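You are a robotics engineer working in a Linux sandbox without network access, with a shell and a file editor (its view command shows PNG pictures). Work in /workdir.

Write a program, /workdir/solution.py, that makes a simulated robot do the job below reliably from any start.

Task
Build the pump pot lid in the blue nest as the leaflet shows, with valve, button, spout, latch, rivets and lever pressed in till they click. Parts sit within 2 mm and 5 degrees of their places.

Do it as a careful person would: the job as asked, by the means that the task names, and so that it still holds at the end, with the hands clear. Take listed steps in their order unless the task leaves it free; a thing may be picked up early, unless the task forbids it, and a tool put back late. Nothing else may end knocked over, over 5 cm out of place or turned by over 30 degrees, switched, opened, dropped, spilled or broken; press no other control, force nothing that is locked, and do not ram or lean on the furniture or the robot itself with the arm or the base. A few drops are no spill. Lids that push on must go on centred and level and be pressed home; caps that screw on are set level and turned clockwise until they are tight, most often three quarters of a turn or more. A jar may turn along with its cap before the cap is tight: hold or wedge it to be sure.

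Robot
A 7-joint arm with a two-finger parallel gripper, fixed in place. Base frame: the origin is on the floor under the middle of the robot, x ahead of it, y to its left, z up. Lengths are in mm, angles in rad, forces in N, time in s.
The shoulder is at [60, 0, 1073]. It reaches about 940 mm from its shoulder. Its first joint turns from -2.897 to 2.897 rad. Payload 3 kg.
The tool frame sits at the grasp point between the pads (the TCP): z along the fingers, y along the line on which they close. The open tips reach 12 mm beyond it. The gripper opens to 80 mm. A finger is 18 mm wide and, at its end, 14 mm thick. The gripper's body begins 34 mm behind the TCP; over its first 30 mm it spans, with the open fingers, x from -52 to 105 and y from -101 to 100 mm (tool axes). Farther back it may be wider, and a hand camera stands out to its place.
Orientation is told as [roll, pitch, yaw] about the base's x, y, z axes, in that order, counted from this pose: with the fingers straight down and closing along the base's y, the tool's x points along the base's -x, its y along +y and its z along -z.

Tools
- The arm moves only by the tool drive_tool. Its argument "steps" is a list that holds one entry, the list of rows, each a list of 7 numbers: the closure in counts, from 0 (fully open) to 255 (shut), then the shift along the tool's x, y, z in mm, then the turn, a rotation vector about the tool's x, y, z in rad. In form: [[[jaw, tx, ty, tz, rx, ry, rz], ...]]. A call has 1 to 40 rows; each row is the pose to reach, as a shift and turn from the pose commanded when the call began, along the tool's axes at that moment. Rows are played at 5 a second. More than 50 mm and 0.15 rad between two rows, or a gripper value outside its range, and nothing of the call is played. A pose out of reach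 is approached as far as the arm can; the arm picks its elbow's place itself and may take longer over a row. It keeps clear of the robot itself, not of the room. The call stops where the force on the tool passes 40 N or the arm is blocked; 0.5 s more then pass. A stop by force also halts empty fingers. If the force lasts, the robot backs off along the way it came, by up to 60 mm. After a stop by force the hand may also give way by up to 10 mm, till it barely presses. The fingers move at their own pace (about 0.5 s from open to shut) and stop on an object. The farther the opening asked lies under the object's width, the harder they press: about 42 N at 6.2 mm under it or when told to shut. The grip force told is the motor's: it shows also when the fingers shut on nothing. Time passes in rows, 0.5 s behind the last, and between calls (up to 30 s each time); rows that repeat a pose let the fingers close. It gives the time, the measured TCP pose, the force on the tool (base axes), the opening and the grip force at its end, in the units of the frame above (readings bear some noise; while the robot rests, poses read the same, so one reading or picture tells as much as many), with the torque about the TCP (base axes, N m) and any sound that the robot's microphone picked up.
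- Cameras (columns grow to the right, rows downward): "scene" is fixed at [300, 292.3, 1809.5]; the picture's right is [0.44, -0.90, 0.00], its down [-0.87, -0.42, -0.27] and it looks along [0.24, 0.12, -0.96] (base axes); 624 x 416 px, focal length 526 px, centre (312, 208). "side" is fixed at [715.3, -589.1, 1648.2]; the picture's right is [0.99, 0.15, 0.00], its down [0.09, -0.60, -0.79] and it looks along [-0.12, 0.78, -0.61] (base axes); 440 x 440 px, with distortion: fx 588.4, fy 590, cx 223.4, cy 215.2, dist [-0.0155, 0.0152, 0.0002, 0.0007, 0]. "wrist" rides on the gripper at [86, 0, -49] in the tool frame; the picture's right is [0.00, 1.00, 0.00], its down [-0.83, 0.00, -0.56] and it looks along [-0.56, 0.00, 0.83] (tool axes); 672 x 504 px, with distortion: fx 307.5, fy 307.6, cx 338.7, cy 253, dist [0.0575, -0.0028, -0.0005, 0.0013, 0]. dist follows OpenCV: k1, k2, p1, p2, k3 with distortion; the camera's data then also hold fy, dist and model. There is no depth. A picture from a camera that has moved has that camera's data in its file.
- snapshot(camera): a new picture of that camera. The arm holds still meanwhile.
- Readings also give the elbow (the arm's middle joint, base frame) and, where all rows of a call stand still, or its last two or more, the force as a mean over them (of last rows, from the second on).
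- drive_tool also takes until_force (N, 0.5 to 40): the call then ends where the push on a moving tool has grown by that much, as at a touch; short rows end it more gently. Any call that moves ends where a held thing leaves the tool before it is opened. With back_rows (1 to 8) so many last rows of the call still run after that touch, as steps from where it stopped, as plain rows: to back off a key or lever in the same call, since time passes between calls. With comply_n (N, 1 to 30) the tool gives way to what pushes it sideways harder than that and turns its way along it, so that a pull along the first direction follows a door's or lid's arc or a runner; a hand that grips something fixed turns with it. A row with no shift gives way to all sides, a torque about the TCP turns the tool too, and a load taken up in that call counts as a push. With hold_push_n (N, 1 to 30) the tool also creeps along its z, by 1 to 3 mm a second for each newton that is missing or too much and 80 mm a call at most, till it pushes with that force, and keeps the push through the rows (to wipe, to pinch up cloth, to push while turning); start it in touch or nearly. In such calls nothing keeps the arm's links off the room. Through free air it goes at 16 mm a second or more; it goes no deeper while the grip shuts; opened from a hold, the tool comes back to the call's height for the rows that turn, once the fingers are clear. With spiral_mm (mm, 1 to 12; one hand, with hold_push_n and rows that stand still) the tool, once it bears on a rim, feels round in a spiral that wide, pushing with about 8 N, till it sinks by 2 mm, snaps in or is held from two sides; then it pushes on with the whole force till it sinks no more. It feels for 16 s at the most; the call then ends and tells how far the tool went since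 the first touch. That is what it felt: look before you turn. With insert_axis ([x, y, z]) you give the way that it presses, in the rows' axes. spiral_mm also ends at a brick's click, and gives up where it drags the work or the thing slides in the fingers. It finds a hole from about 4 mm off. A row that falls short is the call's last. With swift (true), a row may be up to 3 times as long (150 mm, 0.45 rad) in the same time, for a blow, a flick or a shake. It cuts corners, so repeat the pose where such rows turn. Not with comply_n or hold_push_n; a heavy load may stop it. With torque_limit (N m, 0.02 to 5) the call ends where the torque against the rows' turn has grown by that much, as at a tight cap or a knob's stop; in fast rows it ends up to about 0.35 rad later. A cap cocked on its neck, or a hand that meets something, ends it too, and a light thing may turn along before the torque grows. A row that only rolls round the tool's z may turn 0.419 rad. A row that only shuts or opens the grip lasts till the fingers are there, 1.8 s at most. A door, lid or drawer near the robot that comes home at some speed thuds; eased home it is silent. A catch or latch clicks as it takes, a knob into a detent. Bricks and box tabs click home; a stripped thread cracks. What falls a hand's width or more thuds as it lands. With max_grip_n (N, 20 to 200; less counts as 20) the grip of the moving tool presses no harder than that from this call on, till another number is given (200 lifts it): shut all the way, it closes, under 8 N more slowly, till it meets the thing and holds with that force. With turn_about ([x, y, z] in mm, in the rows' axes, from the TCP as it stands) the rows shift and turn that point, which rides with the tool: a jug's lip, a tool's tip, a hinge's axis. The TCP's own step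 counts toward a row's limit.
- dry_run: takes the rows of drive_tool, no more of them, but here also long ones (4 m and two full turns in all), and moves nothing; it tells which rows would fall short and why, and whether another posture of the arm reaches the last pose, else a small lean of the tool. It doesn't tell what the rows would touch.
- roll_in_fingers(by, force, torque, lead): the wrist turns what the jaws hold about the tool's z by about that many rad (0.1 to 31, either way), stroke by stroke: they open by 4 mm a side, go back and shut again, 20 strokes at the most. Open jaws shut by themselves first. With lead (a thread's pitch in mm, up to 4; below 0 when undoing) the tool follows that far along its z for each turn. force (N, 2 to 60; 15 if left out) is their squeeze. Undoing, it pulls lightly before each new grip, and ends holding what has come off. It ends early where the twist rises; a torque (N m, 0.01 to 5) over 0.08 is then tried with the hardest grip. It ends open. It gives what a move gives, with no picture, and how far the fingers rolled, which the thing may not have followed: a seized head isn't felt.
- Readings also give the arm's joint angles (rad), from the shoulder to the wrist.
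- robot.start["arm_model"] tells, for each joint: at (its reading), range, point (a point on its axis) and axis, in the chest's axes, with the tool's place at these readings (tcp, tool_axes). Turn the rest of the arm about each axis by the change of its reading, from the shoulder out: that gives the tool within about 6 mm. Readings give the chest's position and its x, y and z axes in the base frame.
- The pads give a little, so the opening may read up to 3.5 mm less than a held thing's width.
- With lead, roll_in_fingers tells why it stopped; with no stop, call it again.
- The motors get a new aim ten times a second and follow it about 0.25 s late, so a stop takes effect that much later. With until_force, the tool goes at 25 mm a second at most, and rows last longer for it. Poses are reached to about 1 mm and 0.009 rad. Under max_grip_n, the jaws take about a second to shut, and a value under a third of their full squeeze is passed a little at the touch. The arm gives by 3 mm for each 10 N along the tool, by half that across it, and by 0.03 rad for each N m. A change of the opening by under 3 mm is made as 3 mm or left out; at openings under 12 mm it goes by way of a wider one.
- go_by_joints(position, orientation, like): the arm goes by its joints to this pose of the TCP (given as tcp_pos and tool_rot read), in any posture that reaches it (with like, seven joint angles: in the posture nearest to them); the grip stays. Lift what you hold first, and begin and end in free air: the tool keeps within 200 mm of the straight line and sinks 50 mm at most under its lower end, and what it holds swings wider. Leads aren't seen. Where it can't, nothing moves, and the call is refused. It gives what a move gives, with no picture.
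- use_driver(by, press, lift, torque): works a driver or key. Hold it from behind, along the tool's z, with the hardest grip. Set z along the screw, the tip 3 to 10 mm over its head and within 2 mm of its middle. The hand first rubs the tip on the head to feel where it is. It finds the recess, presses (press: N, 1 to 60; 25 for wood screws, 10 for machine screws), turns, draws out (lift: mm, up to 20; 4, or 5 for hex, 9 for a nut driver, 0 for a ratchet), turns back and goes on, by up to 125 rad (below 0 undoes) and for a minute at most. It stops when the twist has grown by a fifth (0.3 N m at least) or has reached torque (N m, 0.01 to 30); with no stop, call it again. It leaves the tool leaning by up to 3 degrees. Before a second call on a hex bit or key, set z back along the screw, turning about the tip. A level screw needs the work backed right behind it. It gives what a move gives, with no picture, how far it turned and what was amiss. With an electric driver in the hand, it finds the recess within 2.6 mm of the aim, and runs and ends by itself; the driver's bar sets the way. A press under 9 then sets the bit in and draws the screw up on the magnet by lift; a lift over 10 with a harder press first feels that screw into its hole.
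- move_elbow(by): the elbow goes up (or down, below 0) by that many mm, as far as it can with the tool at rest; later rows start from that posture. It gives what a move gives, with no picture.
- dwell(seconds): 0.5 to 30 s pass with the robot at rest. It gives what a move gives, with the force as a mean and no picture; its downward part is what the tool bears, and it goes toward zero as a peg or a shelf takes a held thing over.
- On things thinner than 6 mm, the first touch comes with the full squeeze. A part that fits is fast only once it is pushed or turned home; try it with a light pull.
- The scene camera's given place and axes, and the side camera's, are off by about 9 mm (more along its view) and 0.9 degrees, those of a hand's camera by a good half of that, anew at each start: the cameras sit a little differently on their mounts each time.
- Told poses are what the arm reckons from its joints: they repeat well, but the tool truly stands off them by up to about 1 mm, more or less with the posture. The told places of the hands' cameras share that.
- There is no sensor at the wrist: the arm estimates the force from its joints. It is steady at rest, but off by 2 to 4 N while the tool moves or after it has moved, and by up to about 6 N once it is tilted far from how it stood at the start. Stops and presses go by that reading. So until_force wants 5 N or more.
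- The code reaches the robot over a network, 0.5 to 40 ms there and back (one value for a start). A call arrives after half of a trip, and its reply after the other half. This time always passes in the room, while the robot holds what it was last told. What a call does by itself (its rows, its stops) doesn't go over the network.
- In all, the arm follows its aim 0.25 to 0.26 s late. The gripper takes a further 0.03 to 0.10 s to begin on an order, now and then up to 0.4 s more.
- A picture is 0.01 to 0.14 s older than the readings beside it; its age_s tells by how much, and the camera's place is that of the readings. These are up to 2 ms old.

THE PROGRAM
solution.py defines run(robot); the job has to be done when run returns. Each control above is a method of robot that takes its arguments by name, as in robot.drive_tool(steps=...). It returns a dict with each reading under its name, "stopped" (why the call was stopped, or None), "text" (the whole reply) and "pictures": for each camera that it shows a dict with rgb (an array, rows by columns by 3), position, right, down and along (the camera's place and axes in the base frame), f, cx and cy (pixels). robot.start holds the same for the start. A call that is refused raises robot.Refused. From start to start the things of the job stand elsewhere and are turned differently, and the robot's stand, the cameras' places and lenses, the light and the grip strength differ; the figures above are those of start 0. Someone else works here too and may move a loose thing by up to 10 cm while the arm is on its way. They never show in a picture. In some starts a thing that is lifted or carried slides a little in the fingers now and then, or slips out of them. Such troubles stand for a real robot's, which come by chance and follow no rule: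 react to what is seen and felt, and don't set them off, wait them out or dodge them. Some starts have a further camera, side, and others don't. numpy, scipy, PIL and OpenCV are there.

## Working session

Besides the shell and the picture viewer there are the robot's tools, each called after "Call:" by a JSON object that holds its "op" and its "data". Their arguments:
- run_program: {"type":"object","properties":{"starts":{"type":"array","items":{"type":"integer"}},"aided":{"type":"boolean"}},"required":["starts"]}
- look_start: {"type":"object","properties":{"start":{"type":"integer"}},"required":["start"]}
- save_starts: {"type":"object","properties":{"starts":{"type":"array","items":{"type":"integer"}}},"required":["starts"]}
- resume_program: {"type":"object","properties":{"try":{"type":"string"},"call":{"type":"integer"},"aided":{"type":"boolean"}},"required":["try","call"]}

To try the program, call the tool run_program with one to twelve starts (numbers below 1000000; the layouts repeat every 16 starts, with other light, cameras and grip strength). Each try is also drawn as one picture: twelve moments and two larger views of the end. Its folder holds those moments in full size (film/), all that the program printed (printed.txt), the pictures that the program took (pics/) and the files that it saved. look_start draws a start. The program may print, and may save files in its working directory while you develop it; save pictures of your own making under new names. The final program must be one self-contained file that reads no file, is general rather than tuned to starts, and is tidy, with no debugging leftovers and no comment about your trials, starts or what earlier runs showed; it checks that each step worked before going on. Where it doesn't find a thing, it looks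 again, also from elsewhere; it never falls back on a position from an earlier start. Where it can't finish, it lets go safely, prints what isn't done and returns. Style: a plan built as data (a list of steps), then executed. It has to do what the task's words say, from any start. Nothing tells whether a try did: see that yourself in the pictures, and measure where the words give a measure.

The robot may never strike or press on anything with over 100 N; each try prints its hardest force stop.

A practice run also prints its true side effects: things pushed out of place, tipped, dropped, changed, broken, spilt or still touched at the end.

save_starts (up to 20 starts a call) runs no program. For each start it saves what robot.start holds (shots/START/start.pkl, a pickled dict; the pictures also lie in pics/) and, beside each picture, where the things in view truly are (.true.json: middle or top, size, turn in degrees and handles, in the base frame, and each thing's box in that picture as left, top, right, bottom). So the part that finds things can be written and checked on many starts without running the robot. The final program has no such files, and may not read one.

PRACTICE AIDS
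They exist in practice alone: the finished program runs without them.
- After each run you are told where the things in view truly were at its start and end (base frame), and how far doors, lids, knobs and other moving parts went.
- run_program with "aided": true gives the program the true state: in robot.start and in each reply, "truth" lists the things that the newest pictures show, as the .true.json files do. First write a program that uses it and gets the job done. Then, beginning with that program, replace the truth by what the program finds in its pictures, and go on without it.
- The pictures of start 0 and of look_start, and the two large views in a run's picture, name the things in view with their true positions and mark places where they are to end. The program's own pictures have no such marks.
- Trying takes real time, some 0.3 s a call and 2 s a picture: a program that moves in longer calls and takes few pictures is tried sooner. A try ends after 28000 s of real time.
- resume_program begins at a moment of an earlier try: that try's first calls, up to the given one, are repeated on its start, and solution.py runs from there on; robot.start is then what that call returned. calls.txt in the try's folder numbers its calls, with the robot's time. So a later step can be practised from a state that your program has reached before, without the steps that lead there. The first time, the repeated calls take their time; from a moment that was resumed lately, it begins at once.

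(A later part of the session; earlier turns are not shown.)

```bash
cd /workdir/dev; cat p40_parts.py p50_arm.py
```

```text
# ---------------------------------------------------------------------------
# The jig, the rack and the parts. Each part's z points up once it is built in,
# and its -y toward the spout.
# ---------------------------------------------------------------------------

PLATE_TOP, NEST_TOP, RACK_TOP = 8.0, 26.0, 30.2
RIVET_PLACES = [polar(42, math.radians(degrees))[:2] for degrees in (60, 180, 300)]
RACK_HOLES = [(-77, -22), (-37, -22), (3, -22)]


def circle_points(radius, z, count=12):
    return np.array([polar(radius, k * math.tau / count) + Z * z for k in range(count)])


def line_points(a, b, count=6):
    return np.linspace(np.array(a, float), np.array(b, float), count)


class Part:
    """A shape with its colours and the ways in which it rests on a flat top.

    rests are turns of the part; the first is the way in which it usually lies.
    peg is its length below its origin, of which proud stays out of the rack; holes are x, y and yaw there.
    """

    def __init__(self, name, shape, paint, rests=(np.eye(4),), round_=False, peg=0.0, proud=0.0, holes=()):
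        self.name, self.shape, self.paint, self.round, self.peg, self.proud = name, shape, paint, round_, peg, proud
        self.sockets = [level(x, y, RACK_TOP + proud, yaw) for x, y, yaw in holes]
        self.skin = shape.skin(3.0)
        self.middle = (self.skin.min(0) + self.skin.max(0)) / 2
        self.radius = float(np.linalg.norm(self.skin - self.middle, axis=1).max())
        top = self.skin[self.skin[:, 2] > self.skin[:, 2].max() - 0.3]
        self.crown = (top.min(0) + top.max(0)) / 2
        self.rests = []
        for rest in rests:
            middle = apply(rest, self.middle)
            self.rests.append(shift(-middle[0], -middle[1], -apply(rest, self.skin)[:, 2].min()) @ rest)

    def crust(self):
        return self.shape.crust()

    def angle_between(self, a, b):
        if self.round:
            return math.acos(np.clip(a[:3, 2] @ b[:3, 2], -1, 1))
        return norm(rotvec(a @ inverse(b)))

    def resting_poses(self, place):
        """All the ways to rest with its middle over this place of a top."""
        count = 36 if self.radius < 40 else 60
        return [level(*place, yaw) @ rest for rest in self.rests
                for yaw in ([0.0] if self.round and abs(rest[2, 2]) > 0.9 else np.arange(count) * math.tau / count)]


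UPRIGHT, UPSIDE_DOWN = np.eye(4), turn(X * math.pi)
ON_FRONT, ON_BACK = turn(X * math.pi / 2), turn(X * -math.pi / 2)
ON_RIGHT, ON_LEFT = turn(Y * math.pi / 2), turn(Y * -math.pi / 2)


def make_jig():
    shape = Shape().box(-62, 62, -98, 58, 0, PLATE_TOP).frame(-61.7, 61.7, -97.8, 57.6, PLATE_TOP)
    shape.tube(46, PLATE_TOP, NEST_TOP - 0.7, bore=22.6).ring(46, NEST_TOP - 0.7).ring(46, PLATE_TOP + 0.05)
    shape.flank(46, 9, 25).ring(22.6, PLATE_TOP + 0.05)
    for x in (-17, 17):
        shape.tube(4.5, PLATE_TOP, 47, (x, -68)).flank(4.45, 12, 42, (x, -68), 10)
    plate = np.array([(x, y, PLATE_TOP) for x in (-54, -40, 40, 54) for y in (-80, -60, 44)])
    return Part("jig", shape, [("blue", circle_points(34, NEST_TOP)), ("pale", plate)])


def make_rack():
    shape = Shape().box(-99, 99, -42, 42, 0, RACK_TOP).box(-102, 102, -45, 45, 0, 4)
    shape.frame(-98.9, 98.9, -41.9, 41.9, RACK_TOP).frame(6.35, 27.65, 17, 23, RACK_TOP, 1)
    for at, radius in [(hole, 3.45) for hole in RACK_HOLES] + [((71, -12), 4.95), ((71, 4), 3.45)]:
        shape.ring(radius, RACK_TOP, at, 1, 20)
    top = np.array([(x, y, RACK_TOP) for x in (-57, -15, 45, 88) for y in (-33, -5, 33)])
    return Part("rack", shape, [("grey", top)])


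def make_housing():
    shape = Shape().tube(51.7, 14, 58, bore=49.3).tube(51.7, 14, 18).tube(22, 0, 14).tube(11.7, 18, 28, bore=4.5)
    shape.ring(51.4, 58).ring(49.3, 58, sign=1).flank(51.8, 22, 55).ring(11.6, 28.05, sign=-1).ring(30.1, 23.7, count=40)
    for at in RIVET_PLACES:
        shape.tube(7, 18, 58, at, bore=4.2).ring(7, 58.05, at, -1, 24).ring(3.35, 57, at, 1, 14)
    shape.box(-12, 12, -91, -51, 22, 38).outline([(-12, -55), (-12, -90.9), (12, -90.9), (12, -55)], 38.05, count=16)
    shape.ring(4.8, 38.05, (0, -81), 1, 20).ring(3.35, 38.05, (0, -65), 1, 16)
    shape.line((-12, -91, 22), (-12, -55, 22), count=8).line((12, -91, 22), (12, -55, 22), count=8)
    shape.box(-12.8, 12.8, 51, 63.5, 22, 48).outline([(12.8, 53), (12.8, 63.5), (-12.8, 63.5), (-12.8, 53)], 48.05, count=10)
    shape.frame(-10.5, 10.5, 55.3, 61.6, 48.05, 1, 7)
    body = np.vstack([circle_points(46, 45), circle_points(25, 25, 8), line_points((0, -58, 30), (0, -86, 30), 8)])
    return Part("housing", shape, [("dark", body)])


def make_cover():
    shape = Shape().tube(55, 0, 7.5, bore=52.3).tube(55, 7.5, 9.6, bore=26.2).tube(29.4, 9.6, 28.4, bore=26.2)
    shape.ring(55, 9.5).ring(55, 0.7).ring(29.4, 28.3).ring(26.2, 28.3).flank(29.4, 12, 27, count=8).ring(26.2, 8.7, sign=1)
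    for at in RIVET_PLACES:
        shape.ring(3.3, 10.1, at, 1, 20)
    shape.frame(38.85, 45.15, -3.15, 3.15, 10.1, 1, 6)
    shape.outline([(0, -50.2), (5.6, -37), (-5.6, -37), (0, -50.2)], 10.1, -1, 12)
    arrow = np.array([(x, y, 10.1) for x, y in ((0, -39), (0, -41), (0, -43), (-1.5, -39.5), (1.5, -39.5))])
    return Part("cover", shape, [("blue", circle_points(49, 10, 14)), ("pale", arrow)])


def make_valve():
    shape = Shape().tube(9, 0, 11.2).tube(7.5, 11.2, 12.7).tube(4.5, -10, 0)
    shape.ring(9, 0.05).ring(9, 11.2).ring(7.5, 12.7).ring(2.1, 12.7, sign=1, count=10).flank(9, 0, 11).flank(4.5, -9, 0)
    shape.ring(3.7, -10)
    return Part("valve", shape, [("green", circle_points(5, 6, 8))], [ON_RIGHT, UPSIDE_DOWN], True,
                peg=10, holes=[(-77.2, 18.2, 0)])


def make_spring():
    shape = Shape(see_through=True).tube(16.4, 1.4, 30.6, bore=14.2).tube(15.5, 0, 32, bore=15.1)
    shape.ring(16.5, 31, sign=-1).ring(14.1, 31, sign=1).ring(16.5, 1, sign=-1).ring(14.1, 1, sign=1)
    return Part("spring", shape, [("wire", np.vstack([circle_points(15.3, 30.8, 24), circle_points(15.3, 1.2, 8)]))],
                [UPRIGHT, ON_RIGHT], True)


def make_bellows():
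    shape = Shape().tube(28, 0, 39.2).ring(28, 39).ring(28, 1.2).flank(28, 3, 37).ring(12.3, 39.6, sign=1)
    return Part("bellows", shape, [("pale", np.vstack([circle_points(21, 38), circle_points(24, 10, 8)]))],
                [UPRIGHT, ON_RIGHT], True)


def make_button():
    shape = Shape().tube(25, 0, 18.6).tube(18, 18.6, 21.7).tube(11.5, -7, 0)
    shape.ring(25.1, 18.6).ring(25.1, 0.3).flank(25.1, 1, 18, count=8).ring(17.8, 21.8)
    shape.ring(11.5, -7).flank(11.5, -7, 0)
    return Part("button", shape, [("grey", circle_points(21.5, 19))], [UPRIGHT, ON_RIGHT, UPSIDE_DOWN], True)


def make_spout():
    shape = Shape().box(-10.6, 10.6, 0, 23, 1, 11).box(-10, 10, 0, 23.6, 1, 11).box(-10, 10, 0, 23, 0.4, 11.6)
    shape.box(-2, 2, -8.6, 0, 1, 11).box(-2, 2, -8, 0, 0.4, 11.6)
    half = [(10, 23)] + [(2 + 8 * math.cos(angle), -8 * math.sin(angle)) for angle in np.linspace(0, math.pi / 2, 5)]
    rim = half + [(-x, y) for x, y in half[::-1]] + half[:1]
    for (a, b), z in itertools.product(zip(rim, rim[1:]), (1, 11)):
        shape.rod(0.6, (*a, z), (*b, z), int(math.dist(a, b) / 2.5))
    for side in (-1, 1):
        shape.tube(8.6, 1, 11, (2 * side, 0)).tube(8, 0.4, 11.6, (2 * side, 0))
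        shape.flank(8.6, 1, 11, (2 * side, 0), 4).flank(0.6, 1, 11, (10 * side, 23), 4)
    for radius, length, at in ((4.55, 24.8, (0, 0)), (3.05, 10.8, (0, 16))):
        shape.tube(radius, 1.5 - length, 0, at).tube(radius - 1.3, -length, 1.5 - length, at)
        shape.flank(radius, 1.5 - length, -1, at).ring(radius - 1.3, -length, at).ring(radius, 1.5 - length, at, count=12)
    pins = np.vstack([line_points((0, 0, -8), (0, 0, -22)), line_points((0, 16, -5), (0, 16, -9), 3)])
    return Part("spout", shape, [("pale", pins)], [ON_RIGHT, ON_LEFT, UPSIDE_DOWN, ON_BACK],
                peg=24.8, holes=[(71, -12, 0)])


def make_latch():
    shape = Shape().block(-9.8, 9.8, -2.5, 2.5, -26.8, 0).pillow(2.6, -12, 12, -2.5, 11.4, 0, 13.2)
    body = np.vstack([line_points((x, 0, -24), (x, 0, -3), 4) for x in (-6, 6)] + [line_points((-8, 4, 6), (8, 4, 6), 4)])
    return Part("latch", shape, [("red", body)], [ON_FRONT, ON_BACK, ON_RIGHT, ON_LEFT, UPSIDE_DOWN],
                peg=26.8, proud=10.3, holes=[(17, 20, 0), (17, 20, math.pi)])


def make_rivet():
    shape = Shape().tube(6.5, 0, 8.4).tube(4.9, 8.4, 10.1).tube(3, -12.5, 0).tube(1.6, -14.1, -12.5)
    shape.flank(6.5, 0, 8.4, count=8).ring(6.5, 0, count=24).ring(4.9, 10.1).ring(6.5, 8.4, count=12)
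    shape.flank(3, -12.5, 0, count=10).ring(1.6, -14.1, count=10)
    body = np.vstack([line_points((0, 0, -11), (0, 0, -3), 4), circle_points(3, 5, 5)])
    return Part("rivet", shape, [("pale", body)], [ON_RIGHT, UPSIDE_DOWN], True,
                peg=14.1, holes=[(*hole, 0) for hole in RACK_HOLES])


def make_lever():
    shape = Shape().tube(7.5, 0, 12.4).tube(6.1, 12.4, 13.9).ring(7.5, 0.05).ring(7.5, 12.4).ring(6.1, 13.9)
    shape.flank(7.5, 0, 12.4).block(-4, 4, -22.2, -6.5, 0.8, 10.2).block(-2.9, 2.9, -2.9, 2.9, -9, 0, 3)
    body = np.vstack([circle_points(4, 7, 6), line_points((0, -9, 6), (0, -19, 6), 4)])
    return Part("lever", shape, [("yellow", body)], [ON_RIGHT, ON_LEFT, UPSIDE_DOWN],
                peg=9, holes=[(-33.1, 24.2, k * math.pi / 2) for k in range(4)])


JIG, RACK = make_jig(), make_rack()
HOUSING, VALVE, SPRING, BELLOWS, BUTTON = make_housing(), make_valve(), make_spring(), make_bellows(), make_button()
SPOUT, LATCH, COVER, RIVET, LEVER = make_spout(), make_latch(), make_cover(), make_rivet(), make_lever()


# ---------------------------------------------------------------------------
# The arm
# ---------------------------------------------------------------------------

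FINGERS_DOWN = np.diag([-1.0, 1.0, -1.0, 1.0])
FULL_OPENING = 80.0
TIP = 12.0
GIVE = 0.4


LOG = []  #dbg
KNOWN = ("t", "tcp_pos", "tool_rot", "wrist_force", "wrist_torque", "gripper_width", "gripper_force", "joint angles", "elbow", "joints allow a turn about the tool's z of", "chest position", "chest axes", "mean force", "stops so far")  #dbg
class Trouble(Exception):
    """A step did not go as it should."""


def tool_pose(place, yaw, lean=0.0):
    """Fingers down at this yaw; a lean above 0 lifts the side of the camera."""
    return level(*place, yaw) @ turn(Y * lean) @ FINGERS_DOWN


@functools.cache
def finger_shape(opening):
    shape = Shape(blur=0.7)
    for half, inner, outer, z0, z1 in ((9, 0, 14, -6, TIP), (9.5, 7, 21, -14, -6), (10.5, 12, 27, -24, -14),
                                       (10.5, 2, 27, -38, -24)):
        for side in (-1, 1):
            shape.box(-half, half, *sorted((side * (opening / 2 + inner), side * (opening / 2 + outer))), z0, z1)
    return shape


@functools.cache
def finger_points(opening):
    """Points on the fingers: close together at the tips, wider apart behind them."""
    shape = finger_shape(opening)
    return np.vstack(list(shape.skins(3.6))[:2] + list(shape.skins(7.0))[2:])


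def make_hand_body():
    shape = Shape().box(-22, 22, -101, 101, -50, -35).box(-32, 32, -102, 102, -100, -50)
    shape.box(-52, -22, -24, 24, -85, -44).box(74, 97, -22, 22, -76, -44).box(32, 105, -22, 22, -90, -62)
    return shape.tube(46, -165, -100).box(30, 85, -75, 75, -160, -108).tube(62, -280, -165)


HAND_BODY = make_hand_body().skin(8.0)


class Kinematics:
    """The arm's joints, to foresee whether a pose is in easy reach and where the wrist then is."""

    def __init__(self, start):
        model = start["arm_model"]
        chest = pose(np.array(start["chest axes"], float).T, start["chest position"])
        self.home = np.array(model["at"])
        self.low, self.high = np.array(model["range"]).T
        self.points = apply(chest, model["point"])
        self.axes = unit(np.array(model["axis"]) @ chest[:3, :3].T)
        self.tool = chest @ pose(Rotation.from_matrix(np.array(model["tool_axes"]).T).as_matrix(), model["tcp"])
        self.shoulder = self.points[0]
        self.twists = np.zeros((len(self.home), 4, 4))
        self.twists[:, :3, :3] = np.cross(np.eye(3), self.axes[:, None])
        self.twists[:, :3, 3] = np.cross(self.points, self.axes)

    def forward(self, joints):
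        """The tool's pose, and a point on each joint's axis and its direction."""
        angles = (joints - self.home)[:, None, None]
        links = np.eye(4) + np.sin(angles) * self.twists + (1 - np.cos(angles)) * (self.twists @ self.twists)
        chain = np.array(list(itertools.accumulate(links, np.matmul)))
        points, axes = (np.einsum("kij,kj->ki", chain[:, :3, :3], vectors) for vectors in (self.points, self.axes))
        return chain[-1] @ self.tool, points + chain[:, :3, 3], axes

    def split(self, tool):
        """The tool's swing away from straight down, and its yaw within the turn that the wrist allows."""
        swing = align(-Z, tool[:3, 2])
        yaw = bearing(-(swing[:3, :3].T @ tool[:3, 0]))
        middle = bearing(tool[:3, 3] - self.shoulder) + math.pi / 4
        return rotvec(swing), middle + wrap(yaw - middle)

    def posture(self, tool):
        """How far the nearest joint is from its limit with the elbow up (rad), and points inside the wrist."""
        heading = bearing(tool[:3, 3] - self.shoulder)
        joints = np.array([heading, 0.4, 0.0, 2.0, 0.0, 0.8, heading - self.split(tool)[1]])
        for _ in range(25):
            reached, points, axes = self.forward(joints)
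            error = np.r_[(tool[:3, 3] - reached[:3, 3]) / 300, cv2.Rodrigues(tool[:3, :3] @ reached[:3, :3].T)[0][:, 0]]
            if norm(error) < 0.003:
                elbow_bend = joints[3] - 0.55
                wrist = points[5] + np.array([75 * axes[5], -75 * axes[5], 100 * unit(points[3] - points[5])])
                return min(np.minimum(joints - self.low, self.high - joints).min(), elbow_bend), wrist
            free = [0, 1, 3, 4, 5, 6]
            slopes = np.c_[np.cross(axes, reached[:3, 3] - points) / 300, axes].T[:, free]
            step = np.linalg.solve(slopes.T @ slopes + 0.002 * np.eye(6), slopes.T @ error)
            joints[free] += step * min(1.0, 0.5 / norm(step))
        return -1.0, tool[None, :3, 3]


class Arm:
    """Moves the tool. at is where it is, aim where it was told to be; short moves are reckoned from the aim."""

    def __init__(self, robot):
        self.robot = robot
        self.model = Kinematics(robot.start)
        self.jaw = self.counts(robot.start["gripper_width"])
        self.bias = np.zeros(6)
        self.clicks, self.pops = 0, 0
        self._read(robot.start)
        self.aim = self.at

    @staticmethod
    def counts(opening):
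        return float(np.clip(round(255 * (1 - opening / FULL_OPENING)), 0, 255))

    def _read(self, reply):
        self.told = pose(Rotation.from_euler("xyz", reply["tool_rot"]).as_matrix(), reply["tcp_pos"]) @ FINGERS_DOWN
        self.force = np.array(reply["wrist_force"], float)
        self.opening = float(reply["gripper_width"])
        self.stopped = bool(reply["stopped"]) or "out of reach" in reply["text"]
        heard = " ".join(line for line in reply["text"].splitlines() if line.startswith("heard"))
        self.clicks += heard.count("snap") + heard.count("click")
        self.pops += heard.count("pop")
        self.reply = reply  #dbg
        LOG.append((reply["t"], np.round(self.at[:3, 3], 1), reply["wrist_force"], self.opening, np.round(reply["joint angles"], 2).tolist(), [l.replace("the force on the tool changed by as much as was asked; the commanded pose now lies on the row's line, as far along as the tool got", "touch").split("; the commanded")[0] for l in reply["text"].splitlines() if l.split(":")[0] not in KNOWN]))  #dbg

    @property
    def at(self):
        return nudge(self.told, self.bias)

    @property
    def yaw(self):
        return self.model.split(self.at)[1]

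    def learn(self, tool):
        """Takes over the tool's pose from the hand's camera, which tells it more finely."""
        self.bias, self.aim = difference(tool, self.told), tool

    def play(self, poses, **options):
        local = [inverse(self.aim) @ goal for goal in poses]
        rows = [[self.jaw, *map(float, step[:3, 3]), *map(float, rotvec(step))] for step in local]
        self._read(self.robot.drive_tool(steps=[rows], **options))
        far = norm(local[-1][:3, 3]) + 300 * norm(rotvec(local[-1])) > 70
        self.aim = self.at if far or self.stopped or "spiral_mm" in options else poses[-1]

    def between(self, a, b, step=45.0, angle=0.13):
        """Poses on the straight way from a to b, the wrist turning the way that its range allows."""
        (swing_a, yaw_a), (swing_b, yaw_b) = self.model.split(a), self.model.split(b)
        turned = math.hypot(yaw_b - yaw_a, norm(swing_b - swing_a)) * 1.1
        count = int(max(1, math.ceil(norm(b[:3, 3] - a[:3, 3]) / step), math.ceil(turned / angle)))
        return [shift(a[:3, 3] + share * (b[:3, 3] - a[:3, 3])) @ turn(swing_a + share * (swing_b - swing_a))
                @ tool_pose((0, 0, 0), yaw_a + share * (yaw_b - yaw_a)) for share in np.arange(1, count + 1) / count]

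    def move(self, goal, step=45.0, opening=None, **options):
        """Goes straight to the goal; True unless it was stopped or fell short."""
        if opening is not None:
            self.jaw = self.counts(opening)
        while True:
            poses = self.between(self.aim, goal, step)
            count = 40 if norm(rotvec(inverse(self.aim) @ poses[0])) < 0.06 else 20
            self.play(poses[:count], **options)
            if self.stopped or len(poses) <= count:
                return not self.stopped

    def rise(self, height, **options):
        return self.move(raised(self.aim, height), **options)

    def rest(self):
        self.play([self.aim])

    def lift_elbow(self):
        """Keeps the forearm up and out of the way while the hand leans far."""
        if self.at[2, 2] > -0.85:
            self._read(self.robot.move_elbow(by=200))
            self.aim = self.at

    def press(self, forces):
        """Pushes straight down with each of the forces in turn until something clicks, then eases off."""
        clicks, start, idle = self.clicks, self.aim, self.force[2]
        for force in forces:
            if not self.rise(-np.clip(GIVE * (force + idle - self.force[2]), 1.0, 8.0), step=3.0):
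                return
            (self.clicks > clicks or force == forces[-1]) and say("   pushing", start[2, 3] - self.aim[2, 3], start[2, 3] - self.at[2, 3], self.force, LOG[-1][-1])  #dbg
            if self.clicks > clicks:
                break
        self.move(raised(start, self.at[2, 3] - start[2, 3]))

    def feel_in(self, radius):
        """Presses lightly downward and feels round for the hole."""
        self.play([self.aim] * 2, hold_push_n=8, spiral_mm=radius, insert_axis=[float(-k) for k in self.at[2, :3]])

    def set_jaws(self, opening, **options):
        self.jaw = self.counts(opening)
        self.play([self.aim], **options)
```

```bash
cd /workdir/dev; cat p60_bench.py p70_plan.py
```

```text
# ---------------------------------------------------------------------------
# What is known of the bench, and finding things on it
# ---------------------------------------------------------------------------

WORK_AREA = ((-560, 560), (-280, 360))
CELL = 2.5
REACH = 900
NEST_ROOM = 160
LEAFLET_FOOT = 180
SEARCH_ORDER = (COVER, HOUSING, BELLOWS, BUTTON, LATCH, LEVER, VALVE, SPRING, SPOUT, RIVET)
SURE, LIKELY = 0.68, 0.4
BOLD = ("red", "yellow", "green")
SOME_TURNS = [pose(rotation) for rotation in Rotation.random(2500, 1).as_matrix()]


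class Thing:
    """A part at a place, with the pictures that show it there."""

    def __init__(self, part, where, views=(), score=1.0):
        self.part, self.pose, self.views, self.score = part, where, list(views), score

    @property
    def middle(self):
        return apply(self.pose, self.part.middle)

    @property
    def skin(self):
        return apply(self.pose, self.part.skin)

    def distance(self, points):
        return self.part.shape.distance(apply(inverse(self.pose), points))

    def gap_to(self, other):
        return float(other.distance(self.skin).min())


def disc(radius):
    return cv2.getStructuringElement(cv2.MORPH_ELLIPSE, (2 * int(radius / CELL) + 1,) * 2)


def peaks(image, apart, least, count):
    image, found = image.copy(), []
    while len(found) < count and image.max() > least:
        row, column = np.unravel_index(image.argmax(), image.shape)
        found.append((row, column))
        cv2.circle(image, (int(column), int(row)), int(apart), 0.0, -1)
    return found


class Bench:
    """The fixtures (jig and rack) and the parts, in the base frame."""

    def __init__(self, jig, shoulder):
        self.jig, self.rack = Thing(JIG, jig), None
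        self.fixtures, self.parts = [self.jig], []
        self.shoulder = shoulder
        xs, ys = np.meshgrid(*(np.arange(low, high, CELL) for low, high in WORK_AREA))
        self.flat = np.stack([xs, ys, 0 * xs], -1)
        self.lay_grid()
        self.area = self.distance < REACH
        self.room = np.zeros(xs.shape, np.float32)
        self.foreign = np.clip(1.5 * (ys - LEAFLET_FOOT), 55, 300).astype(np.float32)

    def lay_grid(self):
        self.top = self.jig.pose[2, 3]
        self.grid = apply(self.jig.pose, self.flat)
        self.distance = np.linalg.norm((self.grid - self.shoulder)[..., :2], axis=-1)

    @property
    def things(self):
        return self.fixtures + self.parts

    def solids(self, *but):
        return [(thing.part.shape, thing.pose) for thing in self.things if thing not in but]

    def height(self, points):
        """The height of the bench, the jig or the rack under each point."""
        tops = [thing.part.shape.height(apply(inverse(thing.pose), points)) for thing in self.fixtures]
        return np.max([np.where(top > 0, top + thing.pose[2, 3], self.top) for top, thing in zip(tops, self.fixtures)], 0)

    def cells(self, points):
        local = apply(inverse(self.jig.pose), points)
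        return tuple(np.clip((local[..., axis] - WORK_AREA[axis][0]) / CELL, 0, size - 1).astype(int)
                     for axis, size in zip((1, 0), self.area.shape))

    def plan_of(self, views, colour, lift, others):
        """For each view, how much of this colour it shows over each cell, and how well it sees the cell."""
        surface = self.grid + Z * np.asarray(lift)[..., None]
        shares, weights = [], []
        for view in views:
            pixels = view.project(surface)
            steepness = (unit(view.eye - surface)[..., 2]).astype(np.float32)
            shares.append(view.sample(pixels, colour_share(view.rgb, colour)))
            weights.append(view.sample(pixels, view.uncovered(others)) * view.within(pixels, 2) * steepness ** 3)
        return np.array(shares), np.array(weights)

    def chart(self, views):
        """Notes where the bench is bare, and how high the things that are no part of the job may be."""
        shares, weights = self.plan_of(views, "bench", 0.0, self.solids())
        bare = cv2.medianBlur(((shares > 0.5) & (weights > 0.05)).any(0).astype(np.uint8), 5)
        unseen = (weights < 0.05).all(0)
        for thing in self.things:
            spot = cv2.fillConvexPoly(0 * bare, cv2.convexHull(np.array(self.cells(thing.skin)[::-1], np.int32).T), 1)
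            bare |= cv2.dilate(spot, disc(8)) | cv2.dilate(spot, disc(90)) & unseen
        _, labels = cv2.connectedComponents(cv2.morphologyEx(bare, cv2.MORPH_OPEN, disc(5)))
        row, column = self.cells(self.jig.middle)
        bare = cv2.morphologyEx((labels == labels[row, column]).astype(np.uint8), cv2.MORPH_CLOSE, disc(5))
        depth = cv2.distanceTransform(1 - bare, cv2.DIST_L2, 5) * CELL
        wide = cv2.dilate(cv2.erode(bare, disc(25), borderValue=0), disc(25))
        beyond = cv2.distanceTransform((depth < 70).astype(np.uint8), cv2.DIST_L2, 5) * CELL < 80
        self.area = ~beyond & (cv2.fillConvexPoly(0 * bare, cv2.convexHull(cv2.findNonZero(wide)), 1) > 0) & (self.distance < REACH)
        self.room = cv2.distanceTransform(np.pad(bare, 1), cv2.DIST_L2, 5)[1:-1, 1:-1] * CELL
        over_bench = np.maximum.accumulate(cv2.dilate((self.room > 75).astype(np.uint8), disc(60)))
        self.foreign = np.where((bare == 0) & (over_bench > 0), np.minimum(15 + 1.6 * depth, 300), 0).astype(np.float32)

    def good_views(self, views, part, place, others, count):
        """The views that show this place best."""
        ring = place + np.vstack([circle_points(0.5 * part.radius, 0, 6), np.zeros(3)])
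        merits = [view.open_to(ring, view.in_the_way(others, place, part.radius)).mean() ** 3 * unit(view.eye - place)[2] / norm(view.eye - place)
                  for view in views]
        return [views[k] for k in np.argsort(merits)[::-1][:count] if merits[k] > 1e-4]

    def gap(self, part, where):
        """How far the part is off the nearest top; below 0 if it is sunk into one."""
        skin = apply(where, part.skin)
        if part.peg and where[2, 2] > 0.95:
            skin = skin[part.skin[:, 2] >= -part.proud]
        return float(np.min([skin[:, 2] - self.top, *(thing.distance(skin) for thing in self.fixtures)]))

    def settle(self, views, part, guess, others):
        """The guess fitted to the views: resting flat if that suits them, else leaning."""
        def judged(where, factor):
            score = agreement(views, part, where, others) * factor * (1 - 0.5 * ramp(abs(self.gap(part, where)), 2.0, 5.0))
            if score > 0.3 and apply(where, part.skin)[:, 2].min() < self.top + 3 and self.gap(part, where) > -2:
                score *= ramp(bench_around(views, part, where, others), 0.0, 0.45)
            return Thing(part, where, views, score)

        flat = judged(fit(views, part, guess, (5, 5, 0.4, 0.01, 0.01, 0.2), others, (4, 3, 2)), 1.0)
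        on_fixture = (self.height(apply(guess, part.skin)) > self.top + 5).any()
        if len(views) < 2 or not on_fixture or flat.score < 0.25:
            return flat
        leaning = judged(fit(views, part, guess, (5, 5, 5, 0.3, 0.3, 0.3), others, (6, 4, 3, 2, 2)), 0.94)
        return max(flat, leaning, key=lambda thing: thing.score)

    def polish(self, thing):
        """Fits the thing anew from all round its pose, as edges side by side can be mistaken for each other."""
        guesses = [shift(offset) @ thing.pose for offset in (0 * Z, *circle_points(1.6, 0, 4))]
        thing.pose, _ = best_fit(thing.views, thing.part, guesses, (2, 2, 0.15, 0.003, 0.003, 0.1), self.solids(thing))

    def poses_in_nest(self, part):
        """The ways in which the part could lean in the nest's bore."""
        poses = []
        for turned in (SOME_TURNS[::6] if part.round else SOME_TURNS):
            skin = apply(turned, part.skin[::3])
            low = skin[skin[:, 2] < skin[:, 2].min() + NEST_TOP - PLATE_TOP]
            (x, y), radius = cv2.minEnclosingCircle(low[:, :2].astype(np.float32))
            if radius < 25:
                poses.append(self.jig.pose @ shift(-x, -y, PLATE_TOP - skin[:, 2].min()) @ turned)
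        return poses

    def examine(self, views, part, place, radius, others):
        """The best way in which the part could lie, stand or lean near this place."""
        floor = np.r_[place[:2], self.height(place)]
        views = self.good_views(views, part, floor + Z * apply(part.rests[0], part.middle)[2], others, 3)
        rounds = [part.resting_poses(floor)]
        if norm((place - self.jig.pose[:3, 3])[:2]) < 20 and part.radius < 30 and floor[2] < self.top + NEST_TOP:
            rounds.append(self.poses_in_nest(part))
        sockets = [self.rack.pose @ socket for socket in part.sockets if self.rack]
        found = [self.settle(views, part, socket, others) for socket in sockets if norm((socket[:3, 3] - place)[:2]) < 25]
        for guesses in rounds if views else ():
            matches = match(views[0], part, guesses, radius, others, 3 + len(guesses) // 200)
            found += [self.settle(views, part, guess, others) for merit, guess in matches
                      if merit > max(0.1, 0.7 * matches[0][0])]
        return max(found, key=lambda thing: thing.score, default=None)

    def likely_places(self, views, part):
        """Places over the bare bench that show the part's colour; a bold colour counts on the fixtures too."""
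        colour = part.paint[0][0]
        bold = colour in BOLD
        others = self.solids(*self.fixtures) if bold else self.solids()
        lift = apply(part.rests[0], part.middle)[2] + (self.height(self.grid) - self.top if bold else 0.0)
        shares, weights = self.plan_of(views, colour, lift, others)
        amount = ((shares * weights).sum(0) / (weights.sum(0) + 0.05) * self.area).astype(np.float32)
        size = part.radius / CELL
        blobs = cv2.GaussianBlur(amount, (0, 0), 0.5 * size) - 0.8 * cv2.GaussianBlur(amount, (0, 0), 1.2 * size)
        return [self.grid[cell] for cell in peaks(blobs * self.area, 1.2 * size, 0.012, 12)]

    def fixture_places(self, views, part):
        """Places on the jig and the rack with edges that they don't have of their own."""
        relief = self.height(self.grid) - self.top
        surface = self.grid + Z * (relief + 4)[..., None]
        busy, seen = np.zeros((2, *self.area.shape), np.float32)
        for view in views:
            mask = view.uncovered(self.solids(*self.fixtures))
            for thing in self.fixtures:
                for pixel in view.project(apply(thing.pose, thing.part.shape.contour(
                        apply(inverse(thing.pose), view.eye))[:, :3])):
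                    cv2.circle(mask, (int(pixel[0]), int(pixel[1])), 4, 0.0, -1)
            pixels = view.project(surface)
            weight = view.sample(pixels, mask) * view.within(pixels) * unit(view.eye - surface)[..., 2] ** 4
            busy += weight * view.sample(pixels, edge_maps(view.tone).max(0))
            seen += weight
        near = cv2.dilate((relief > 5).astype(np.uint8), disc(4))
        busy = cv2.GaussianBlur(busy / (seen + 0.3) * near, (0, 0), 0.35 * part.radius / CELL)
        return [self.grid[cell] for cell in peaks(busy * near, part.radius / CELL, 0.02, 24)]

    def socket_places(self, _, part):
        return [apply(self.rack.pose, socket[:3, 3]) for socket in part.sockets if self.rack]

    def in_rack(self, thing):
        places = self.socket_places(None, thing.part)
        return tilt(thing.pose) < 0.15 and any(norm(place - thing.pose[:3, 3]) < 3.5 for place in places)

    def from_nest(self, thing):
        return norm((thing.middle - self.jig.pose[:3, 3])[:2])

    def overlaps(self, thing):
        return any((other.distance(thing.skin) < -1.5).mean() > 0.05 or norm(other.middle - thing.middle) < 8
                   for other in self.parts)

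    def find(self, views, part):
        """The likeliest sight of this part that no known thing accounts for, or None."""
        best = None
        pale = part.paint[0][0] not in BOLD and part.radius < 40
        for places_of in (self.likely_places, self.socket_places, self.fixture_places)[:3 if pale else 1]:
            for place in places_of(views, part):
                thing = self.examine(views, part, place, 0.5 * part.radius + 5, self.solids())
                if thing is not None and thing.score > (best.score if best else LIKELY) and not self.overlaps(thing):
                    best = thing
                    if best.score >= SURE:
                        return best
        return best


# ---------------------------------------------------------------------------
# Choosing how to hold a part and where to set it down
# ---------------------------------------------------------------------------

JAW_GAP = 3.2
HAND_ROOM = 125
EASY, HARD = 2.0, 5.0
PAD_SPOTS = np.array([(x, 0.0, z) for x in np.arange(-9, 9.1, 1.5) for z in np.arange(-4, 14.1, 1.0)])


def patch(a, b, c=None):
    """Points on the line from a to b, or on the rectangle that c adds to it."""
    points = line_points(a, b, 6 if c is not None else 12)
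    return points if c is None else np.vstack([points + step for step in line_points(a, c, 5) - a])


def across(diameter, z0, z1):
    return Y, diameter, patch((0, 0, z0), (0, 0, z1)), 0.0


def wall(degrees):
    out = polar(1, math.radians(degrees))
    return out, 3.0, patch(50.3 * out + 44 * Z, 50.3 * out + 57 * Z), 0.0


# For each part: the closing direction, the width, where the pads may bear (halfway between them), and a surcharge.
GRIPS = {
    HOUSING: [wall(0), wall(120), wall(240)],
    VALVE: [across(18, 1, 11)],
    SPRING: [across(33, 16, 31)],
    BELLOWS: [across(56, 26, 39)],
    BUTTON: [across(50, 4, 18)],
    COVER: [(polar(1, angle), 58.8, patch(14 * Z, 28 * Z), 0.0) for angle in np.arange(8) * math.pi / 8],
    RIVET: [across(13, 0.5, 8.2), (Y, 6, patch((0, 0, -12.5), (0, 0, -8)), 1.2),
            (Z, 24.2, patch((-1.5, -1.5, -2), (1.5, -1.5, -2), (-1.5, 1.5, -2)), 0.8),
            *((unit(Y + skew * Z), 15.3, patch((0, 0, 3), (0, 0, 5.5)), HARD) for skew in (-1.2, -0.8, -0.45, 0.45, 0.8, 1.2))],
    LEVER: [(Y, 29.7, patch((0, -7.35, 1.5), (0, -7.35, 10)), 0.0), (X, 15, patch((0, 0, 1), (0, 0, 12)), 0.3)],
    LATCH: [(X, 24, patch((0, -0.5, 2.5), (0, 9, 2.5), (0, -0.5, 11)), 0.0),
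            (Y, 13.7, patch((-8, 4.4, 2.5), (8, 4.4, 2.5), (-8, 4.4, 10.5)), 0.2),
            (X, 19.8, patch((0, -2, -24), (0, -2, -12), (0, 2, -24)), 0.8),
            (Z, 40, patch((-8, 0, -6.8), (8, 0, -6.8), (-8, 2.5, -6.8)), 0.9)],
    SPOUT: [(X, 22, patch((0, -1, 1), (0, 16, 1), (0, -1, 11)), 0.0),
            (Y, 33, patch((-5, 7.5, 1), (5, 7.5, 1), (-5, 7.5, 11)), 0.1),
            *((Z, 12, patch((5.5 * side, 1, 6), (5.5 * side, 15, 6), (10.5 * side, 1, 6)), 0.7) for side in (-1, 1))],
}


class Hold:
    """One direction of the fingers on a part, with the spots of the pads that may bear on it."""

    def __init__(self, closing, approach, width, bearing_points, surcharge):
        centre = bearing_points.mean(0)
        self.tool = pose(np.array([np.cross(closing, approach), closing, approach]).T, centre)
        self.width, self.opening = width, {3: 14.0, 6: 10.5}.get(width, width + 2 * JAW_GAP)
        on_pad = apply(inverse(self.tool), bearing_points)[None] + PAD_SPOTS[:, None]
        cover = (ramp(np.abs(on_pad[..., 0]), 9.0, 6.0) * ramp(np.abs(on_pad[..., 2] - 3.0), 8.8, 6.0)).mean(1)
        enough = cover > 0.01
        self.spots, cover = PAD_SPOTS[enough], cover[enough]
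        self.costs = (surcharge + 2.0 * (1 - cover) ** 2 + 0.002 * ((self.spots - 3 * Z) ** 2).sum(1)
                      + (cover < 0.33) * (HARD - 3.0 * cover))
        self.least = self.costs.min(initial=np.inf)


@functools.cache
def holds_of(part):
    holds = []
    for closing, *details in GRIPS[part]:
        first = X if closing[2] else -Z
        for angle in np.radians(np.arange(0, 360, 5)):
            holds += [Hold(side * closing, apply(turn(closing * angle), first), *details) for side in (-1, 1)]
    return holds


def alike(part, where):
    """The poses that look the same as this one; a round part that lies gets its y level."""
    if not part.round:
        return [where]
    if abs(where[2, 2]) > 0.8:
        return [where @ turn(Z * angle) for angle in np.arange(18) * math.tau / 18]
    return [where @ turn(Z * bearing(-where[2, :2]))]


class Terrain:
    """Heights of everything on the bench, at 1 mm, widened by margins for the fingers and for the hand."""

    def __init__(self, bench, things):
        self.to_map = shift(-WORK_AREA[0][0], -WORK_AREA[1][0]) @ inverse(bench.jig.pose)
        heights = cv2.resize(bench.foreign, None, fx=CELL, fy=CELL)
        for thing in things:
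            x, y, z = apply(self.to_map @ thing.pose, thing.part.crust).T
            cells = tuple(np.clip(np.rint(along), 0, size - 1).astype(int) for along, size in zip((y, x), heights.shape))
            np.maximum.at(heights, cells, z.astype(np.float32))
        self.tight, self.easy, self.wide = (cv2.dilate(heights, disc(margin * CELL)) for margin in (1, 3, 7))

    def clearance(self, heights, tool, points, spots=np.zeros((1, 3))):
        """How high the tool's points stay over the heights, with the tool set back by each of the spots."""
        frame = self.to_map @ tool
        x, y, z = (np.float32(along)[None] - np.float32(back)[:, None]
                   for along, back in zip(apply(frame, points).T, frame[:3, :3] @ spots.T))
        return (z - cv2.remap(heights, x, y, cv2.INTER_NEAREST, borderMode=cv2.BORDER_REPLICATE)).min(1).astype(float)

    def hand_clearance(self, tool, opening):
        return min(self.clearance(self.wide, tool, points)[0] for points in (HAND_BODY, finger_points(opening)))


@dataclasses.dataclass(eq=False)
class Berth:
    """A place for a part, on a fixture or on the bare bench; entry, slack and tips are as for a step of the plan."""
    pose: np.ndarray
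    base: Thing = None
    entry: float = 0.0
    slack: float = 0.0
    tips: bool = False


@dataclasses.dataclass
class Move:
    cost: float
    hold: Hold
    tool: np.ndarray
    source: np.ndarray
    berth: Berth
    target: np.ndarray
    short: float


class Planner:
    """Plans the next move of one thing."""

    def __init__(self, bench, arm, thing, to_come=(), without=()):
        self.bench, self.arm, self.thing, self.part = bench, arm, thing, thing.part
        self.others = [other for other in (*bench.things, *to_come) if other not in (thing, *without)]
        self.terrain = Terrain(bench, self.others)
        self.memory = {}

    def end_costs(self, hold, where, slack):
        """For each spot of the hold, what it costs to have the part in the fingers there, and how short it stays."""
        key = (hold, where.tobytes(), slack)
        if key not in self.memory:
            self.memory[key] = self._end_costs(hold, where @ hold.tool, slack)
        return self.memory[key]

    def _end_costs(self, hold, tool, slack):
        terrain, never = self.terrain, (np.full(len(hold.spots), np.inf), np.zeros(len(hold.spots)))
        fingers = np.vstack([finger_points(hold.opening), finger_points(hold.width)])
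        tips = terrain.clearance(terrain.tight, tool, fingers, hold.spots)
        usual = hold.spots[np.argmin(hold.costs + 20 * (tips + slack < 0.0) + (tips + slack < 1.0))]
        hand = (terrain.clearance(terrain.wide, tool, HAND_BODY, usual[None]) - (hold.spots - usual) @ tool[2, :3])
        short = np.clip(np.maximum(1.8 - tips, 8.0 - hand), 0.0, slack)
        tips, hand = tips + short, hand + short
        free = (tips >= 0.0) & (hand >= 4.0)
        if not free.any():
            return never
        tool = tool @ shift(-usual)
        margin, wrist = self.arm.model.posture(tool)
        if margin < 0.1 or terrain.clearance(terrain.wide, np.eye(4), (wrist[:, None] + circle_points(45, -58)).reshape(-1, 3))[0] < 10:
            return never
        margin = min(margin, self.arm.model.posture(raised(tool, 120))[0] + 0.05)
        roomy = terrain.clearance(terrain.easy, tool, fingers, hold.spots) + short >= 0.5
        costs = (0.06 * short + 0.5 * ~roomy + 0.4 * ramp(tips, 1.8, 1.0) + 1.0 * (tips < 1.0) + 0.5 * ramp(hand, 12.0, 4.0)
                 + 1.5 * ramp(margin, 0.5, 0.1) ** 2 + 0.03 * abs(self.arm.model.split(tool)[1] - self.arm.yaw))
        return np.where(free & (margin >= 0.1), costs, np.inf), short

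    def has_room(self, hold, spot, where):
        """Whether the open fingers can come down on the part, and shut on it, without meeting it elsewhere."""
        tool = hold.tool @ shift(-hold.spots[spot])
        points = apply(inverse(tool), self.part.skin)
        if points[:, 2].min() < -30 or finger_shape(hold.width).distance(points).min() < -0.8:
            return False
        passing = (points - np.array([0, 5, 10, 16, 24])[:, None, None] * (where @ tool)[2, :3]).reshape(-1, 3)
        passing = passing[np.abs(passing[:, 1]) > hold.opening / 2 - 1.2]
        return (finger_shape(hold.opening).distance(passing) > 1.0).all()

    def move_between(self, source, berths, limit=HARD):
        """The best single move from the source pose to one of the berths that costs less than the limit, or None."""
        sources = [(None, where) for where in alike(self.part, source)]
        targets = [(berth, where) for berth in berths for where in alike(self.part, berth.pose)]
        options = []
        for hold in (hold for hold in holds_of(self.part) if hold.least < limit):
            ends = [[(berth, where) for berth, where in poses
                     if where[2, :3] @ hold.tool[:3, 2] < -0.42 and abs(where[2, :3] @ hold.tool[:3, 1]) < 0.55]
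                    for poses in (sources, targets)]
            if all(ends):
                leans = [min(1 + where[2, :3] @ hold.tool[:3, 2] + 2 * (where[2, :3] @ hold.tool[:3, 1]) ** 2
                             for _, where in end) for end in ends]
                options.append((3.0 * sum(leans), hold, *ends))
        best = None
        for lean_cost, hold, starts, stops in sorted(options, key=lambda option: option[0] + option[1].least):
            if lean_cost + hold.least > limit - 0.1:
                break
            taking = np.array([self.end_costs(hold, where, 0.0)[0] for _, where in starts])
            if (lean_cost + hold.costs + taking).min() >= limit:
                continue
            giving, short = np.array([self.end_costs(hold, where, berth.slack) for berth, where in stops]).swapaxes(0, 1)
            total = lean_cost + hold.costs + taking.min(0) + giving.min(0)
            for spot in np.argsort(total)[:np.count_nonzero(total < limit)]:
                if self.has_room(hold, spot, starts[0][1]):
                    limit, start, stop = total[spot], taking[:, spot].argmin(), giving[:, spot].argmin()
                    best = Move(limit, hold, hold.tool @ shift(-hold.spots[spot]), starts[start][1], *stops[stop],
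                                short[stop, spot])
                    break
        return best

    def free_places(self, shunned):
        """Bare places on the bench, away from the jig and from the shunned things, the handiest first."""
        bench = self.bench
        heights = cv2.resize(self.terrain.tight, bench.room.shape[::-1])
        room = np.minimum(bench.room, cv2.distanceTransform((heights < 2).astype(np.uint8), cv2.DIST_L2, 5) * CELL)
        from_nest = np.linalg.norm(bench.grid - bench.jig.pose[:3, 3], axis=-1)
        merit = (np.minimum(room - self.part.radius, 90) - 0.25 * np.abs(bench.distance - 560)
                 - 0.03 * np.linalg.norm(bench.grid - self.thing.middle, axis=-1) + 200)
        merit[(room < self.part.radius + 22) | (from_nest < NEST_ROOM + 10) | (bench.distance > 760)] = 0
        for other in shunned:
            merit[np.linalg.norm(bench.grid - other.middle, axis=-1) < self.part.radius + HAND_ROOM] = 0
        return [bench.grid[cell] for cell in peaks(merit, 70 / CELL, 0, 4)]

    def move_aside(self, goals=(), limit=HARD, shunned=()):
        """A move to a bare place from which one of the goals, if any are given, can be reached."""
        best, least = None, np.inf
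        rests = sorted(self.part.rests, key=lambda rest: -rest[2, :3] @ self.thing.pose[2, :3])
        for place, rest in itertools.product(self.free_places(shunned), rests):
            yaws = [0.0] if self.part.round and abs(rest[2, 2]) > 0.9 else np.arange(12) * math.tau / 12
            for where in (level(*place, yaw) @ rest for yaw in yaws):
                move = self.move_between(self.thing.pose, [Berth(where, slack=1.5)], min(limit, least))
                onward = move and goals and self.move_between(where, goals, min(HARD, least - move.cost))
                if onward or move and not goals:
                    best, least = move, move.cost + (onward.cost if onward else 0.0)
            if best is not None:
                break
        return best

    def best_move(self, seats, sockets):
        """Straight to a seat if that is easy; else by way of the rack or of a bare place. None if there is no way."""
        where = self.thing.pose
        move = (self.move_between(where, seats, EASY) or self.move_between(where, sockets) or self.move_between(where, seats)
                or self.move_aside(seats + sockets))
        if move is None:
            move = self.move_aside(limit=3 * HARD)
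            if move and move.cost < HARD and min(map(self.thing.gap_to, self.others)) > 40:
                return None
        return move
```

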